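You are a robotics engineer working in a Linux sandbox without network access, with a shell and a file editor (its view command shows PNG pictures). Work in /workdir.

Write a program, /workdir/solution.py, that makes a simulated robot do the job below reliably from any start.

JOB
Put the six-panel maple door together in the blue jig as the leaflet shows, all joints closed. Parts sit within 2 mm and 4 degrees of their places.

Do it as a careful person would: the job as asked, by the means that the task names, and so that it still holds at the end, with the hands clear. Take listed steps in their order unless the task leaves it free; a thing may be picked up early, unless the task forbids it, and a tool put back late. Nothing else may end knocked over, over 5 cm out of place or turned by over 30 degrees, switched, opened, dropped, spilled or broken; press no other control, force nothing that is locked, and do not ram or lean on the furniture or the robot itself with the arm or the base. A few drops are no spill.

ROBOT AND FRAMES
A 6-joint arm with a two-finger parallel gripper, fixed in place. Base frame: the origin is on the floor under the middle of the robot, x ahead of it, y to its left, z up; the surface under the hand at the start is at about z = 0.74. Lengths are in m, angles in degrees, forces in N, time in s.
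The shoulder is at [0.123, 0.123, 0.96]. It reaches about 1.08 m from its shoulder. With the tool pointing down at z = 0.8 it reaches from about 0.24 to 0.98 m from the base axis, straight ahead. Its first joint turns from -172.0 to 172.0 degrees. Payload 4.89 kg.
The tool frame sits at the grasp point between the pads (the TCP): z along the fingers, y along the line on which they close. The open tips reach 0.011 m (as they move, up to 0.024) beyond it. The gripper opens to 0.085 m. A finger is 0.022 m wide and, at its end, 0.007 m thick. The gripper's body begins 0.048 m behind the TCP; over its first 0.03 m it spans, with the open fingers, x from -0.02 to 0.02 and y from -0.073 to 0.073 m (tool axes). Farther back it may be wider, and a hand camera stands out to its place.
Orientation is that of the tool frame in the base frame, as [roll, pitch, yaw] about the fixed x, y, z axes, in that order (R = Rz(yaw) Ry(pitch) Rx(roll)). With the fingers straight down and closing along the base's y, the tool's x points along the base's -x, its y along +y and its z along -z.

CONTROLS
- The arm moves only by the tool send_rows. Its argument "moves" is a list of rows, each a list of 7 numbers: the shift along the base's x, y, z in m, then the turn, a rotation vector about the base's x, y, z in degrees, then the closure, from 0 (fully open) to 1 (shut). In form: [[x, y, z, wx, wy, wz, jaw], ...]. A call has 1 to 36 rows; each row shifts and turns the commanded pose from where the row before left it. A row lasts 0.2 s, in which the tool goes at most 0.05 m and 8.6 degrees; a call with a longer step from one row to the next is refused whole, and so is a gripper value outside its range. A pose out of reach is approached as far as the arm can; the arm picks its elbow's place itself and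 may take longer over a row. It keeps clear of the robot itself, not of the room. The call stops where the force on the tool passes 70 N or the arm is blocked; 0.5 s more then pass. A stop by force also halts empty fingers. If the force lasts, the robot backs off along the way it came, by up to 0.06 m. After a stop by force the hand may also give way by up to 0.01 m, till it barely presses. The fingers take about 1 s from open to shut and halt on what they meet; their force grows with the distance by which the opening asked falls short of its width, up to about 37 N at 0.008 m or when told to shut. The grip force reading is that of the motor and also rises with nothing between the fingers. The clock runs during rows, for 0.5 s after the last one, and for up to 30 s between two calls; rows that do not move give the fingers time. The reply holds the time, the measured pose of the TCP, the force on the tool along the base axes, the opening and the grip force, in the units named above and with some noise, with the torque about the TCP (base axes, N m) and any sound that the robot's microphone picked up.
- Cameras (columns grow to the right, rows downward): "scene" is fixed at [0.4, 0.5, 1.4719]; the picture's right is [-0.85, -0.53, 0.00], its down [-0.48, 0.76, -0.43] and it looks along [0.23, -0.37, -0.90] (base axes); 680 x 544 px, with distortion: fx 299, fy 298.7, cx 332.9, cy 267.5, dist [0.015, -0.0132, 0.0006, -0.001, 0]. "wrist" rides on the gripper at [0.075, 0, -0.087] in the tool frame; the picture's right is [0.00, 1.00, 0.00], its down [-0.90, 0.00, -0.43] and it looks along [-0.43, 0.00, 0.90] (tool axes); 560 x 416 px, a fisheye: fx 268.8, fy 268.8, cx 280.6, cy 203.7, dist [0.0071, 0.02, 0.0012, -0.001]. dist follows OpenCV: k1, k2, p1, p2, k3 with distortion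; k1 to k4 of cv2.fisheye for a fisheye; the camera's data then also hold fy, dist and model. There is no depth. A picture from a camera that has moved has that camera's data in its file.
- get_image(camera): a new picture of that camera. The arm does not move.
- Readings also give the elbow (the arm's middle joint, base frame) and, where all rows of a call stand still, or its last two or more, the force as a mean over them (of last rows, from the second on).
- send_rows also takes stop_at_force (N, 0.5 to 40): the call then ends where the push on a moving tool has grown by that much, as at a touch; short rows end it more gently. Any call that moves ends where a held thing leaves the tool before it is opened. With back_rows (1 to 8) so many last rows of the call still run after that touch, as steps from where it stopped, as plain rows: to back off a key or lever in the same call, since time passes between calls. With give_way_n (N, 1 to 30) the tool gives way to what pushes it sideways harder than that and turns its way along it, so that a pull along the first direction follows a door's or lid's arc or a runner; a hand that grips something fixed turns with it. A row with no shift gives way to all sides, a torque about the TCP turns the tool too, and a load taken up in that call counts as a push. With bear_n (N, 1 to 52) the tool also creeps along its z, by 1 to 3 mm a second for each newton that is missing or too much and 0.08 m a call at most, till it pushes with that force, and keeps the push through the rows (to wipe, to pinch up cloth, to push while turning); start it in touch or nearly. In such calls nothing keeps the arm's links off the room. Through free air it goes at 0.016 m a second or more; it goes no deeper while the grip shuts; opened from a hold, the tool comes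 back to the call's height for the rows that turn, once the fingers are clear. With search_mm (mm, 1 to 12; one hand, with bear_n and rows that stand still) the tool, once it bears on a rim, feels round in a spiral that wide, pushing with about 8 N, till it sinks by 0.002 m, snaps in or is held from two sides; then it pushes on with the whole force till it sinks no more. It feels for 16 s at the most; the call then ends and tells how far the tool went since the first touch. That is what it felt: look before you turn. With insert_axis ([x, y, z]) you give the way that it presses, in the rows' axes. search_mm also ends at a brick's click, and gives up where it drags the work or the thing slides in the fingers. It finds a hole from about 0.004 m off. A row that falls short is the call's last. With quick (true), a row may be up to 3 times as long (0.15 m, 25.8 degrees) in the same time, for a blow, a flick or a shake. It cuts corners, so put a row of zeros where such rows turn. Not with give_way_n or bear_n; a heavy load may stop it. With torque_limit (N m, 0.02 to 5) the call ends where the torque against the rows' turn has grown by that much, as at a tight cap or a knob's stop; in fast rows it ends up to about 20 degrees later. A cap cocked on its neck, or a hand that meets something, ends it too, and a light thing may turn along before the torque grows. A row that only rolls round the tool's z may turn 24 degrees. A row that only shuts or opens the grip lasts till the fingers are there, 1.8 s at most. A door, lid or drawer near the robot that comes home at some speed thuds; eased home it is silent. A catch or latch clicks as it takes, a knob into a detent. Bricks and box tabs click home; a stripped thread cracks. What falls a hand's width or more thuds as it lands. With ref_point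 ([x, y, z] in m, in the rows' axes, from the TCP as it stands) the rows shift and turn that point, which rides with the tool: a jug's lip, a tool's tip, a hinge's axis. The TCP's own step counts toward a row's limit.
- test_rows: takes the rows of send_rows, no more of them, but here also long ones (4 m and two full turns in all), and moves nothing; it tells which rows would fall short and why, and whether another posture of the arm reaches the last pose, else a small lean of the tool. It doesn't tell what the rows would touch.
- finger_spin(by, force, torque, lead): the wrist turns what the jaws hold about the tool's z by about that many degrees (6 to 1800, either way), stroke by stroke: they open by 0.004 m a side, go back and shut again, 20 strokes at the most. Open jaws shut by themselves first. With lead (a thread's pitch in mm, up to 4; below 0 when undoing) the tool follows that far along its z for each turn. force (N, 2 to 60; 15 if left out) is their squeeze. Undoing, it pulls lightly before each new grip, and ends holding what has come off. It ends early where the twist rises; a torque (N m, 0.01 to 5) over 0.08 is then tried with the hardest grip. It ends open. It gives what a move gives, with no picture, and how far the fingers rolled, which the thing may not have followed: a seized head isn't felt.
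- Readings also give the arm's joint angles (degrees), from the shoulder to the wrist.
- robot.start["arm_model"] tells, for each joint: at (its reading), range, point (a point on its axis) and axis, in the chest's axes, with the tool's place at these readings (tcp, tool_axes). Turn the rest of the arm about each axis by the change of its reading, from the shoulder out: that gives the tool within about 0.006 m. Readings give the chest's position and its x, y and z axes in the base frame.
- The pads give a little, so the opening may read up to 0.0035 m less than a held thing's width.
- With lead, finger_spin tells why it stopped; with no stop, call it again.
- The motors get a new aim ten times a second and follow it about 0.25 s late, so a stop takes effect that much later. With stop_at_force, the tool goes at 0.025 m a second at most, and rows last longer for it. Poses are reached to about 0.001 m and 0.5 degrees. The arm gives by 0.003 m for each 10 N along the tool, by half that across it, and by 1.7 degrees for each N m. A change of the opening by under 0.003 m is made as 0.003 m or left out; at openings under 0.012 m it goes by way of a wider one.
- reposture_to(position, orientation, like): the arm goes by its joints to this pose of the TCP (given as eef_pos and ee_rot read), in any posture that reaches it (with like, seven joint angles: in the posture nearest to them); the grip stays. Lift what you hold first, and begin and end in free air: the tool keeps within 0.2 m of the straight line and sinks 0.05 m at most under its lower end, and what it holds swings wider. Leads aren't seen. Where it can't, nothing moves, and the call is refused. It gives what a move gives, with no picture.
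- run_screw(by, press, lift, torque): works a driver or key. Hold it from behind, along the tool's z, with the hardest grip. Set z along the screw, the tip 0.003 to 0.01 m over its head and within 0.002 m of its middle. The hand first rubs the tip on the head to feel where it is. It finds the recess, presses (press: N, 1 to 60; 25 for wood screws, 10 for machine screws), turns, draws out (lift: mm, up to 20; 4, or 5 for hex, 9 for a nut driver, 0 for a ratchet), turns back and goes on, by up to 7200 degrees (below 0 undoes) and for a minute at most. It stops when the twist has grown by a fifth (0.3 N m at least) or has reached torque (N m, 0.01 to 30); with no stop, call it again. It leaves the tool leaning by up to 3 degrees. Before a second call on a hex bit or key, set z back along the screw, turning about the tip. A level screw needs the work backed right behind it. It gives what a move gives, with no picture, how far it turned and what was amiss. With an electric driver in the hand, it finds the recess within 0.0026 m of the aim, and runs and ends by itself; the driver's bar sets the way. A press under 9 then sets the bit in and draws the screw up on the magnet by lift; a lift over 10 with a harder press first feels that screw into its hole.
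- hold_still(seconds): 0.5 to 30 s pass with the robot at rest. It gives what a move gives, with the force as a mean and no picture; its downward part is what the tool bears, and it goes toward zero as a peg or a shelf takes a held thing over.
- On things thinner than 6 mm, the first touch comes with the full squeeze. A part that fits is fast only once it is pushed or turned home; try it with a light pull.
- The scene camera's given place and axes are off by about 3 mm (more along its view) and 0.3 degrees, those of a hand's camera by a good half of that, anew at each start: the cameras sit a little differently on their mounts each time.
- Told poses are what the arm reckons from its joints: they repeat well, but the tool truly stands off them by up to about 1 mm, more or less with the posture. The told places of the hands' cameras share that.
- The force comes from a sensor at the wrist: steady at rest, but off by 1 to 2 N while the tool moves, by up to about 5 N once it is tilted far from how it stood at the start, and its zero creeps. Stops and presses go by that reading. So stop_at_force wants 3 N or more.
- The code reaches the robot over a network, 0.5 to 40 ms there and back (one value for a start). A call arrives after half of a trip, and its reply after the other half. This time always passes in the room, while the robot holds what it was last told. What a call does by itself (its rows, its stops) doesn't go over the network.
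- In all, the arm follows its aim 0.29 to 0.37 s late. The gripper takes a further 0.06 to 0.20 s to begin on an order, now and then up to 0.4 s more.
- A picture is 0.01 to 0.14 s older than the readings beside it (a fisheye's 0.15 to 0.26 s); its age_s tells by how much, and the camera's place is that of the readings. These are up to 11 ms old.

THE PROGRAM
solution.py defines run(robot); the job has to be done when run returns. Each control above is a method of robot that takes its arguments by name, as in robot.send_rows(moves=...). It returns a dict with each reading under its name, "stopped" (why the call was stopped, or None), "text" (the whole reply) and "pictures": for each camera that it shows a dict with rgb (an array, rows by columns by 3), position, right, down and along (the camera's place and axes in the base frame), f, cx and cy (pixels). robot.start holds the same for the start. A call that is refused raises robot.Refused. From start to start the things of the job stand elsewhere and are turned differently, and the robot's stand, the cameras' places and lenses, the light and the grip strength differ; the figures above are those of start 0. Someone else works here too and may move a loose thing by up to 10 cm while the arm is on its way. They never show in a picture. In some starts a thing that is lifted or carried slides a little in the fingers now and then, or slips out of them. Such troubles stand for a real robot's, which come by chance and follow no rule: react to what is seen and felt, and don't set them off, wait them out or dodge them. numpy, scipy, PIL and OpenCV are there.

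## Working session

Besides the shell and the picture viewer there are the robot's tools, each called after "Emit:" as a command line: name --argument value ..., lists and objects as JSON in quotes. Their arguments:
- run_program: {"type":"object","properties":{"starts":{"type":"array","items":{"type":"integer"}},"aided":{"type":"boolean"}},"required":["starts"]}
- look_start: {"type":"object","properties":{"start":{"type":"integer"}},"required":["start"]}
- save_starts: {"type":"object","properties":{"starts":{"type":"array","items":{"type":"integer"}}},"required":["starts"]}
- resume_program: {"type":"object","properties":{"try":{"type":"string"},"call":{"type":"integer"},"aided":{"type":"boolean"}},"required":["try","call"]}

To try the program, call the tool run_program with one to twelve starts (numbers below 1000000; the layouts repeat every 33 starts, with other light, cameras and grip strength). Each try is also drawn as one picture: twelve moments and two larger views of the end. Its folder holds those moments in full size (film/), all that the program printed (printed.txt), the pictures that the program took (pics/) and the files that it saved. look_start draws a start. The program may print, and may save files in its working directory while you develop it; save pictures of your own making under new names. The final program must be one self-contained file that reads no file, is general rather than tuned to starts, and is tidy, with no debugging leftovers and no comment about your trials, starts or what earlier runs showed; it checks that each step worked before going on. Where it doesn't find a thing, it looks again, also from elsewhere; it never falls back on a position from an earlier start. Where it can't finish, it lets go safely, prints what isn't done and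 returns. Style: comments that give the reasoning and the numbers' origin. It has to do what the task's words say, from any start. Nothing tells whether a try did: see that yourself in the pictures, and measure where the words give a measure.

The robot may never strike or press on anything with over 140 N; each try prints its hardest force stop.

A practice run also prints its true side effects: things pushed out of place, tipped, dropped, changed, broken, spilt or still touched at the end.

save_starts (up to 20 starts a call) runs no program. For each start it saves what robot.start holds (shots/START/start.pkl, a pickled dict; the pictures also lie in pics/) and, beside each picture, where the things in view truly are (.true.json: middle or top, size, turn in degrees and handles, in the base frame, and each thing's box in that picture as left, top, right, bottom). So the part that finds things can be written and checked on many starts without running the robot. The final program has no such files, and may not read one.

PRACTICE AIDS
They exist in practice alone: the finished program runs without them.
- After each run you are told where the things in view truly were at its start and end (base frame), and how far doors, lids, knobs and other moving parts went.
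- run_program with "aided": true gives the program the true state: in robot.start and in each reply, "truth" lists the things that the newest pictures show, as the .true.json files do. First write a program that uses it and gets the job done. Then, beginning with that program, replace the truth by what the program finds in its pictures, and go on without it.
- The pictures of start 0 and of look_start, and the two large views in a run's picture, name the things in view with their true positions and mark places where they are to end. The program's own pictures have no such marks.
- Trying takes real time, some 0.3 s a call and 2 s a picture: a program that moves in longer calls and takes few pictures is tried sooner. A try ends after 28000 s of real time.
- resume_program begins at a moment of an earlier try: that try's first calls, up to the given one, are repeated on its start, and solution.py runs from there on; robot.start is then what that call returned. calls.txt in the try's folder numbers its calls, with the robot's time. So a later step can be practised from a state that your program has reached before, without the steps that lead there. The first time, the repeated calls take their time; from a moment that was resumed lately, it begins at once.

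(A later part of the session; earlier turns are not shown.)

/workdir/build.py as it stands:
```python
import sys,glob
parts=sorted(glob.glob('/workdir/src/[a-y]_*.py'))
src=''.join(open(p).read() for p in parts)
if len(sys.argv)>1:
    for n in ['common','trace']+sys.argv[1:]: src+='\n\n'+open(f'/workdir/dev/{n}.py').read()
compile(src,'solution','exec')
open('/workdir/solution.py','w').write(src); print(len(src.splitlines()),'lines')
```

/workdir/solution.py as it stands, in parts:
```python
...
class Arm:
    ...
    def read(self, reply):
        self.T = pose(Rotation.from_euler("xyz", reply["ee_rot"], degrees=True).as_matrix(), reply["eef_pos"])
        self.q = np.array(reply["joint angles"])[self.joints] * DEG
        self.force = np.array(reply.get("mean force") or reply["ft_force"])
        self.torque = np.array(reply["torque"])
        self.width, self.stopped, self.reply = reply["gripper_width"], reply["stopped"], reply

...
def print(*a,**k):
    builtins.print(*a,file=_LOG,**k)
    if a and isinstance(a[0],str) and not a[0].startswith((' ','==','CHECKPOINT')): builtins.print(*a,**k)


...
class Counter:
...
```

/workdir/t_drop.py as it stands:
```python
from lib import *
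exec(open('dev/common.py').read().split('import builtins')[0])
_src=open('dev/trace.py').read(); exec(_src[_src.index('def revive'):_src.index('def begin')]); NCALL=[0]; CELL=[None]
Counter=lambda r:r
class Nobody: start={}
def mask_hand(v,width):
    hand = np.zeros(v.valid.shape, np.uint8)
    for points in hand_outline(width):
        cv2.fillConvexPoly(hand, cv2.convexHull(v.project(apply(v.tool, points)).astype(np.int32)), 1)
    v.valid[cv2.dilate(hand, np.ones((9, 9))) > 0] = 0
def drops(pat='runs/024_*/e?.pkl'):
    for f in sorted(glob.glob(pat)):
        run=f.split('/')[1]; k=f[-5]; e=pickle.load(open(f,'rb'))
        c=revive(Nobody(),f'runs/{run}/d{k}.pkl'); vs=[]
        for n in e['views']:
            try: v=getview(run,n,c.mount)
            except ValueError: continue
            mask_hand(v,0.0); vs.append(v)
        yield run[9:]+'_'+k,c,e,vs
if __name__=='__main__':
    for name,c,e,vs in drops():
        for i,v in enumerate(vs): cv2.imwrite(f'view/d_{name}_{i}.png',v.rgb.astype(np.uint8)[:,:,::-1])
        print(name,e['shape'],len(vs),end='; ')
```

```bash
cd /workdir && sed -n 246,500p src/i_job.py
```

```text
            # A lead-in pushes the right way. An end that lands on a flat shows by its torque.
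            way = np.sign(push) * (np.abs(push) > 1.2) * [1, 1, 0]
            if abs(twist) > 0.08 and slot.lengthwise < height(arm.T) + 3 * MM:
                way[0] = np.sign(twist)
            if not way.any() or height(arm.T) < slot.catches[-1] - 2.5 * MM:
                return height(arm.T)
            # A muntin has 0.4 mm of play; longer strides follow only while the way stays the same.
            stride = min(stride + 0.2 * MM, 1.2 * MM) if way @ last > 0 else 0.5 * MM
            last, nudges = way, nudges + 1
            clear = lifted(arm.aim, height(arm.T) + 2 * MM - height(arm.aim))      # or the host would be dragged along
            arm.send([clear, clear, shift(*axes.T @ way * stride) @ clear], still=1)
        # It is pressed home. If nothing stops it, it has missed the groove.
        if not floor and nudges < 14 and go(-11 * MM, 0.0015, 7):
            return np.inf
        return height(arm.T)

    def deepest(self, slot, goal):
        """The least height over its place at which the held part can be let go, for the hand's sake."""
        tool, things = goal @ inv(self.hold), self.obstacles()[1:]
        for height in np.arange(*slot.release, 0.002):
            if self.strain_down([lifted(tool, height)], self.arm.width, things) < np.inf:
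                return height
        raise Trouble(f"the hand has no room to set the {slot.name}")

    def insert(self, plan):
        """Puts the held part in its place and lets go."""
        arm, slot, part = self.arm, plan.slot, self.held
        slot.attitude = plan.attitude
        entry, foot = slot.catches[0], shift(0, 0, -part.shape.half[2])
        # A part that the camera sees edge on shows best beside the door, against the blue plate.
        aside = shift(0, 0.022 + part.shape.half[1] if part.shape.kind in ("panel", "muntin") else 0, 0)

        def tool_at(place, height):
            return lifted(place @ plan.attitude, entry + height) @ inv(self.hold)
        self.travel(tool_at(self.target(slot) @ aside, ABOVE))
        for dx, dy in ((0, 0), (0, 0), (0, 1.5), (0, -1.5), (2.5, 0), (-2.5, 0)):
            self.carry(arm.steps(arm.aim, tool_at(self.target(slot) @ aside, 0.018), 0.01))
            home = self.target(slot, self.check_hold())
            floor = self.deepest(slot, home @ plan.attitude)
            doubt = 4.5 * MM + min(apart(self.first_hold, self.hold)[0] / 2, 5 * MM)      # more, if it has slid
            self.carry(arm.steps(arm.aim, tool_at(home, 0.014), 0.01))
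            self.aim_with(home @ shift(dx * MM, dy * MM) @ foot, self.hold @ inv(plan.attitude) @ foot, entry + doubt + 2.5 * MM)
            # Once it is past its last catch, a part can't but go home.
            if self.lower(slot, home, floor, doubt) < max(floor + 3 * MM, slot.catches[-1] - 2.5 * MM):
                break
            self.carry(arm.steps(arm.aim, lifted(arm.aim, (home - arm.aim @ self.hold)[2, 3] + entry + 0.018), 0.008))
        else:
            raise Trouble(f"the {slot.name} doesn't go in")
        part.T, part.fitted, slot.part = home @ plan.attitude, True, part
        self.let_go()

    def regrip(self, plan):
        """Changes the hold on the lower stile from its width to its faces. Returns the new plan.

        It is laid on the jig's cheeks with its groove toward the robot. The hand slants down with
        one finger under its front edge, and the pads tip it up about its back edge as they shut.
        """
        part, slot, (_, thick, wide) = self.held, plan.slot, STILE.half
        edge = self.jig.T @ shift(0, -wide, 0.038)
        lying = shift(0, wide, thick) @ ABOUT @ turn(X, 90) @ plan.attitude
        self.set_down(edge @ lying)
        opening, things, options = 2 * (thick + 2 * wide * np.sin(30 * DEG) + 3 * MM), self.obstacles(part)[1:], []
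        for _, G in grasps(STILE)[:2]:
            square = inv(plan.attitude) @ G
            tool = edge @ turn(X, 30) @ lying @ square
            cost = self.strain([tool, tool @ shift(0, 0, -HOVER)], opening, things) + self.way_home(slot, G, things)
            options.append(Plan(cost, part, opening, inv(edge @ lying) @ tool, square, slot, plan.attitude))
        plan = min(options, key=lambda option: option.cost)
        if part not in self.parts or plan.cost == np.inf:
            raise Trouble("the lower stile can't be stood up")
        self.pick(plan)
        self.check_hold()       # it slides back by about 13 mm as it tips up
        return plan

    def adopt(self, slot):
        """Takes a part that has slipped from the fingers into its place for fitted."""
        home = self.jig.T @ slot.at
        for part in self.loose(slot.shape.kind) if slot.attitude is not None else []:
            T = inv(home) @ part.T
            if np.abs(T[:2, 3]).max() < 3 * MM and abs(T[2, 3]) < slot.catches[0] - 5 * MM and np.abs(np.diag(T)).min() > 0.995:
                part.shape, part.T = slot.shape, lifted(home, T[2, 3]) @ slot.attitude
                part.known, part.fitted, slot.part = True, True, part
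                return

    def proud(self, slot):
        """How far a fitted part stands above its place at its two ends; None if it isn't seen there."""
        part, front = slot.part, heading(self.jig.T[:3, 1])
        home = self.jig.T @ slot.at
        for distances in ((0.24, 0.2, 0.28), (0.3, 0.34)):
            view = self.look_at(apply(home, (0, 0, part.shape.half[2] / 2)),
                                [(distance, slant, front + swerve) for swerve in (0, 25, -25)
                                 for distance in distances for slant in (50, 40, 60, 30)])
            if view is None:
                continue
            others, prior = self.others(part), spread(1, 0.4, 3, 0.2, 1, 0.2)
            fit = Fit([view], part.shape, part.T, prior, others, reach=4.0)
            if fit.support < 0.5:
                ranges = {2: span(0.012, 1.5 * MM), 4: span(0.009, 1.5 * MM) / part.shape.half[0]}
                fit = Fit([view], part.shape, best_shift(view, part.shape, part.T, ranges, others), prior, others)
            if fit.support >= 0.5:
                ends = np.outer([-1, 1], X) * part.shape.half
                return apply(inv(home) @ fit.T @ inv(slot.attitude), ends)[:, 2]
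        return None

    def press(self, slot, ends):
        """Pushes a fitted part's higher end down with the shut fingers. Returns the height that they felt."""
        arm, half = self.arm, slot.shape.half
        arm.grip(0)
        things = self.obstacles(slot.part)[1:]
        x = half[0] * (2 * ends.argmax() - 1) * (0.9 if slot.shape is STILE else 0.3)
        for tilt, yaw in itertools.product((0, 15, 30, 40), (90, 0, 180, -90)):
            touch = self.jig.T @ slot.at @ shift(x, 0, half[2]) @ turn(Z, yaw) @ fingers_at(0, 0, 0, tilt)
            if self.strain([lifted(touch, up) for up in (-0.002, 0.02, 0.04)], 0, things) < 4:
                self.travel(lifted(touch, 0.04))
                arm.line(lifted(touch, ends.max() + 0.006), step=0.01)
                arm.line(lifted(touch, -0.009), step=0.0015, still=1, stop_at_force=15)
                height = (arm.T - touch)[2, 3]
                arm.line(lifted(arm.aim, 0.04), step=0.015, still=1)
                return height
        return np.inf

    def inspect(self, slot):
        """Looks whether a part is home, and presses on an end that is not. If that fails, it counts as loose."""
        felt = np.full(2, np.inf)
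        for _ in range(4):
            ends = self.proud(slot)
            if ends is None:
                break
            ends[felt < 0.5 * MM] = 0       # touch is surer than sight
            if ends.max() < 1.5 * MM:
                return
            felt[ends.argmax()] = self.press(slot, ends)
        self.forget(slot.part)
        slot.part = None
        raise Trouble(f"the {slot.name} is not in its place")

    def choices(self, slot):
        """The loose parts that may do for a place, in the order in which to try them."""
        kind = slot.shape.kind
        if not all(p.known for p in self.loose(kind)):
            self.identify(kind)
        parts = [p for p in self.loose(kind) if p.shape is slot.shape or not p.known]
        if slot.shape is STILE:     # one is laid out groove up, the other groove down
            return sorted(parts, key=lambda p: -p.known * p.T[2, 2] * slot.attitudes[0][2, 2])[:1]
        # Strays come first, then the farthest: the fuller the jig, the less the arm can reach past it.
        return sorted(parts, key=lambda p: (not p.known, not p.strayed, -np.linalg.norm(p.T[:3, 3] - self.arm.points[0])))

    def prepare(self, slot):
        """A plan for a place; or None, if a part first had to be moved over."""
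        parts, loose = self.choices(slot), [p for p in self.parts if not p.fitted]
        way_in = blocks(slot.shape.hull + np.outer(Z, (0, 0.3)), self.jig.T @ slot.at)
        # A part that lies askew may be on the jig or on another part, so those come first, from the
        # top down. If the hand can't get at the part that is needed, its neighbours make room.
        askew = sorted((p for p in loose if not p.level), key=lambda p: -p.T[2, 3])
        near = [p for p in loose if parts and p not in parts + askew and clearance(p.blocks(), parts[0].blocks()) < 0.03]
        for group in filter(None, [*([p] for p in askew), parts, *([p] for p in near)]):
            for part in group if self.fumbles < 3 else []:
                plan = self.choose(slot, part) if part in parts and part.known else None
                if plan:
                    return plan
                places = [s for s in itertools.chain(*self.steps) if not s.part and s.shape.kind == part.shape.kind]
                # Panels in the holder make room for one another as they are used.
                if (part.strayed or part.shape is not PANEL or part in near) and self.move_over(
                        part, slot if part in parts else places[-1]):
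                    return None
            if self.shove(group[0]):
                return None
            if clearance(group[0].blocks(), way_in) < 0:
                parts = group
                break
        if not parts:
            raise Trouble(f"no {slot.shape.name} is to be seen")
        self.forget(parts[0])
        raise Trouble(f"the hand can't get at a {parts[0].shape.kind}")

    def fetch_muntins(self):
        """Brings over the muntins that the standing rails would put out of reach."""
        slot, rails = self.steps[3][1], [blocks(MIDDLE_RAIL.hull, self.jig.T @ rail.at) for rail in self.steps[1]]
        self.search()
        for part in self.loose("muntin"):
            if not self.choose(slot, part, rails, bound=4.5):
                self.move_over(part, slot, rails)

    def put_in(self, slot):
        for _ in range(8):
            if not slot.part:
                self.search()
                self.adopt(slot)
            plan = None if slot.part else self.prepare(slot)
            if plan:
                self.pick(plan)
                self.insert(self.regrip(plan) if self.needs_regrip(slot, plan.attitude @ plan.square) else plan)
            if slot.part:
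                return self.inspect(slot)
        raise Trouble(f"no {slot.shape.name} can be taken")

    def keep_at(self, task, *args):
        """Does a task, starting it afresh with empty fingers after a mishap, until the same one has come six times."""
        mishaps = []
        while True:
            try:
                if self.held:
                    self.put_back()
                return task(*args)
            except Trouble as trouble:
                mishaps.append(str(trouble)[:24])
                if mishaps.count(mishaps[-1]) == 6:
                    raise
                print(f"{trouble}; trying again")

    def build(self):
        self.keep_at(self.survey)
        for step in self.steps:
            if step is self.steps[1]:
                self.keep_at(self.fetch_muntins)
            for slot in step:
                self.keep_at(self.put_in, slot)

    def stand_down(self):
        """Leaves the hand empty and clear of everything."""
        arm = self.arm
        with contextlib.suppress(Trouble):
            if self.held:
                self.put_back()
        with contextlib.suppress(Trouble):
            if self.held:       # it couldn't be put back: it is lowered onto whatever is under it
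                arm.least_width = 0.0
                arm.line(lifted(arm.aim, self.bench - arm.aim[2, 3]), step=0.003, stop_at_force=5)
                self.let_go()
            self.withdraw()


def run(robot):
    joiner = Joiner(robot)
    try:
        joiner.build()
        print("The door is together, and each part was seen to be home.")
    except Trouble as trouble:
        print(f"Given up: {trouble}. Not done:", ", ".join(slot.name for step in joiner.steps for slot in step if not slot.part))
    joiner.stand_down()
```

```bash
cd /workdir && python3 build.py && awk 'length>120{print FILENAME": "FNR": "length}' src/*.py; python3 -m pyflakes solution.py 2>&1 | head; cat sub.py; cat dev/drop.py dev/e8.py; cat ev2.sh; cat log.sh
```

```text
2128 lines
src/b_shape.py: 60: 124
src/b_shape.py: 62: 124
src/b_shape.py: 109: 124
src/b_shape.py: 134: 122
src/b_shape.py: 135: 122
src/d_silhouette.py: 37: 121
src/d_silhouette.py: 93: 125
src/e_arm.py: 90: 129
src/e_arm.py: 94: 129
src/e_arm.py: 163: 123
src/f_cell.py: 73: 125
src/f_cell.py: 105: 122
src/g_find.py: 78: 121
src/g_find.py: 198: 128
src/g_find.py: 236: 122
src/g_strays.py: 56: 127
src/g_strays.py: 63: 129
src/g_strays.py: 91: 126
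src/g_strays.py: 130: 122
src/h_plan.py: 219: 155
src/h_plan.py: 256: 121
src/h_plan.py: 281: 123
src/h_plan.py: 285: 121
src/h_plan.py: 286: 129
src/h_plan.py: 291: 125
src/h_plan.py: 296: 132
src/h_plan.py: 308: 121
src/i_job.py: 83: 126
src/i_job.py: 85: 133
src/i_job.py: 108: 122
src/i_job.py: 113: 121
src/i_job.py: 197: 127
src/i_job.py: 205: 122
src/i_job.py: 287: 129
src/i_job.py: 325: 128
src/i_job.py: 391: 122
src/i_job.py: 400: 121
src/i_job.py: 484: 129
python3.13: No module named pyflakes
def sub(p,a,b):
    s=open(p).read(); assert s.count(a)==1,(p,s.count(a),a); open(p,'w').write(s.replace(a,b))
def cut(p,a,b,new):
    s=open(p).read(); i=s.index(a); j=s.index(b,i) if b else len(s); open(p,'w').write(s[:i]+new+s[j:])
class Dropped(Exception): pass
FUSE=[None]; RNG=[None]; RAISE=[False]
_cget=Counter.__getattr__
def cget(s,k):
    g=_cget(s,k)
    if k!='send_rows': return g
    def h(moves,**o):
        if CELL[0].held is None: FUSE[0]=None
        if FUSE[0] is None or moves[0][6]<1:
            return g(moves=moves,**o)
        n=int(FUSE[0]/0.2)
        if n>=len(moves):
            FUSE[0]=max(0,FUSE[0]-0.2*len(moves)-0.6); return g(moves=moves,**o)
        FUSE[0]=None; jaw=max(0,1-(CELL[0].arm.width+0.006)/OPEN)
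        rows=[list(m) for m in moves[:n+2]]
        for m in rows[n:]: m[6]=jaw
        g(moves=rows)
        r=dict(g(moves=[[0,0,0,0,0,0,1]])); r['stopped']='the held thing left the tool'
        print(f'   [{NCALL[0]}] DROP',CELL[0].held.shape.name,'at',r['eef_pos'])
        if RAISE[0]: CELL[0].arm.read(r); CELL[0].arm.aim=CELL[0].arm.T; raise Dropped()
        return r
    return h
Counter.__getattr__=cget
_carry=Handler.carry; ARM=[None]
def carry(self,poses,**o):
    if ARM[0] is not None and 'pick' in who(2): FUSE[0],ARM[0]=ARM[0],None
    _carry(self,poses,**o)
Handler.carry=carry
# emulated slips at chosen steps; a time over 100 means: that long after the last approach begins
_pick8=Handler.pick; PLAN=[None]; LATE=[None]
def pick8(self,plan):
    if PLAN[0] is None:
        rng=np.random.default_rng(int(abs(self.jig.T[:2,3].sum())*1e6))
        PLAN[0]={int(i):round(rng.uniform(0.6,8.0) if rng.random()>late else 100+rng.uniform(0,2.5),1) for i,late in CHOOSE(rng)}; print('  SLIPS',PLAN[0])
    t=PLAN[0].pop(STEP[0],None); ARM[0]=t if t and t<100 else None; LATE[0]=t-100 if t and t>=100 else None
    _pick8(self,plan)
Handler.pick=pick8
CHOOSE=lambda rng:[(0,0.1),(rng.choice([1,2,3,4,5,6,7,11,12,13]),0.5),(rng.choice([8,9,10,14,14]),0.5)]
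_deep8=Joiner.deepest
def deep8(self,*a):
    if LATE[0] is not None: FUSE[0],LATE[0]=LATE[0],None
    return _deep8(self,*a)
Joiner.deepest=deep8
_lower8=Joiner.lower
def lower8(self,*a):
    FUSE[0]=None; return _lower8(self,*a)
Joiner.lower=lower8
_lg8=Handler.let_go
def lg8(self):
    FUSE[0]=None; _lg8(self)
Handler.let_go=lg8
#!/bin/bash
./ev.sh "$@" | grep -vE "<proud \[ ?-?[01]\.?[0-9]? +-?[01]\.?[0-9]? ?\]|<deepest|cost [0-3]\.. open (37|63|2.|1.) |has slipped" | sed -E 's/^== ([0-9]+).*/=\1/' | tr '\n' '@' | sed -E 's/@=/ =/g' | tr '@' '\n'
#!/bin/bash
# usage: log.sh RUN FROM [TO]
sed -n "/$2/,/${3:-DONE}/p" /workdir/runs/$1/trace.txt | sed 's/<put_in//; s/<keep_at//; s/<go_on//; s/rest_fit<confirm<//; s/stopped in row.*as was asked.*/STOP/; s/ sig .*//' | grep -v "sup 0.00 n 0" | grep -v "] TRUTH" | cut -c1-190
```

```bash
cd /workdir && cat > /tmp/unused.py <<'E'
import ast,re,collections
src=open('/workdir/solution.py').read(); t=ast.parse(src)
names=collections.Counter(re.findall(r'[A-Za-z_]\w*',src))
for n in ast.walk(t):
    if isinstance(n,(ast.FunctionDef,ast.ClassDef)) and names[n.name]<2: print('unused def',n.name)
    if isinstance(n,ast.FunctionDef):
        used={x.id for x in ast.walk(n) if isinstance(x,ast.Name) and isinstance(x.ctx,ast.Load)}
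        for a in n.args.args:
            if a.arg not in used and a.arg!='self': print('unused arg',n.name,a.arg)
        for x in ast.walk(n):
            if isinstance(x,ast.Name) and isinstance(x.ctx,ast.Store) and x.id not in used and x.id!='_': print('unused local',n.name,x.id)
loads=collections.Counter(x.attr for x in ast.walk(t) if isinstance(x,ast.Attribute) and isinstance(x.ctx,ast.Load))
for a in {x.attr for x in ast.walk(t) if isinstance(x,ast.Attribute) and isinstance(x.ctx,ast.Store)}:
    if not loads[a]: print('attr never read',a)
for n in t.body:
    if isinstance(n,ast.Assign):
        for x in ast.walk(n):
            if isinstance(x,ast.Name) and isinstance(x.ctx,ast.Store) and names[x.id]<2: print('unused global',x.id)
E
python3 /tmp/unused.py; cat t_ck.py t_gr.py t_det3.py
```

```text
attr never read reply
from t_drop import *
from t_stray import wire,S
def ck(run,name): return revive(Nobody(),f'runs/{run}/{name}.pkl')
def door(c,T): return f"{np.round(apply(inv(c.jig.T),T[:3,3])*1e3)} up {np.round(T[2,:3],2)}"
def corners(b): return b[:3]+np.array(list(itertools.product((-1,1),repeat=3)))*b[3:6]@b[6:].reshape(3,3)
def wblocks(im,v,bs,col):
    for b in bs:
        cs=corners(b); sg=np.array(list(itertools.product((-1,1),repeat=3)))
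        for i,j in itertools.combinations(range(8),2):
            if (sg[i]!=sg[j]).sum()==1:
                uv=v.project(np.linspace(cs[i],cs[j],12)); cv2.polylines(im,[np.round(uv*16).astype(np.int32)],False,col,1,cv2.LINE_AA,4)
def lviews(run,n):
    vs,spots,tr=pickle.load(open(f'runs/{run}/v{n:03d}.pkl','rb')); out=[]
    for d,rgb in vs:
        v=object.__new__(View); v.__dict__.update(d); v.rgb=rgb.astype(np.float32); v.smooth=cv2.GaussianBlur(v.rgb,(0,0),0.6); out.append(v)
    return out,spots,tr
def bgr(v): return np.clip(v.rgb[:,:,::-1]*1.15,0,255).astype(np.uint8).copy()
from t_ck import *
def tourviews(run,c):
    n0=NCALL[0]
    calls=[int(l.split()[0]) for l in open(f'runs/{run}/calls.txt') if 'get_image' in l and l[0].isdigit()]
    vs=[]
    for n in [n for n in calls if n<=n0][-6:]:
        v=getview(run,n,c.mount); mask_hand(v,OPEN); vs.append(v)
    return vs
def maps(c,views):
    grid = np.dstack(np.meshgrid(np.arange(-0.9, 0.9, 0.005), np.arange(-0.6, 0.5, 0.005), 0.0))
    points, blues = apply(c.jig.T, grid), []
    for view in views:
        uv, rays = view.project(points), unit(points - view.eye)
        bare = np.isinf(cast([p.blocks() for p in c.parts], view.eye, rays))
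        blue = np.log(sample(view.smooth, uv) + 2) @ [-1, 0, 1]
        blues.append(np.ma.masked_where(~(view.shows(uv) & bare & (rays[..., 2] < -0.45)), blue))
    return grid,np.ma.stack(blues)
if __name__=='__main__':
    ims=[]
    for run in sys.argv[1:]:
        c=ck(run,'c0'); grid,b=maps(c,tourviews(run,c)); blue=np.ma.median(b,0)
        near=(np.abs(grid[...,0])<0.5)&(np.abs(grid[...,1])<0.2)
        blue=blue-np.ma.median(blue[near])
        im=cv2.applyColorMap(np.clip((blue.filled(0)+0.2)*255/0.9,0,255).astype(np.uint8),cv2.COLORMAP_JET); im[blue.mask]=0
        ims.append(im)
    cv2.imwrite('view/a.png',np.vstack([np.hstack(ims[i:i+4]) for i in range(0,len(ims),4)]))
from t_gr import *
runs=[f.split('/')[1] for f in sorted(glob.glob('runs/0[23][3-8]_*/c0.pkl')) if int(f[5:8])>=28]
for run in runs[int(sys.argv[1])::2]:
    c=ck(run,'c0'); vs=tourviews(run,c); old=c.parts; c.parts=[]; c.holder=[]; t0=time.time(); c.detect(vs)
    d=max(min(np.linalg.norm(o.T[:3,3]-p.T[:3,3]) for p in c.parts) for o in old)
    print(run[2:].replace('start',''),len(old),len(c.parts),f'{d*1e3:.1f} {time.time()-t0:.0f}s',end=' | ',flush=True)
```

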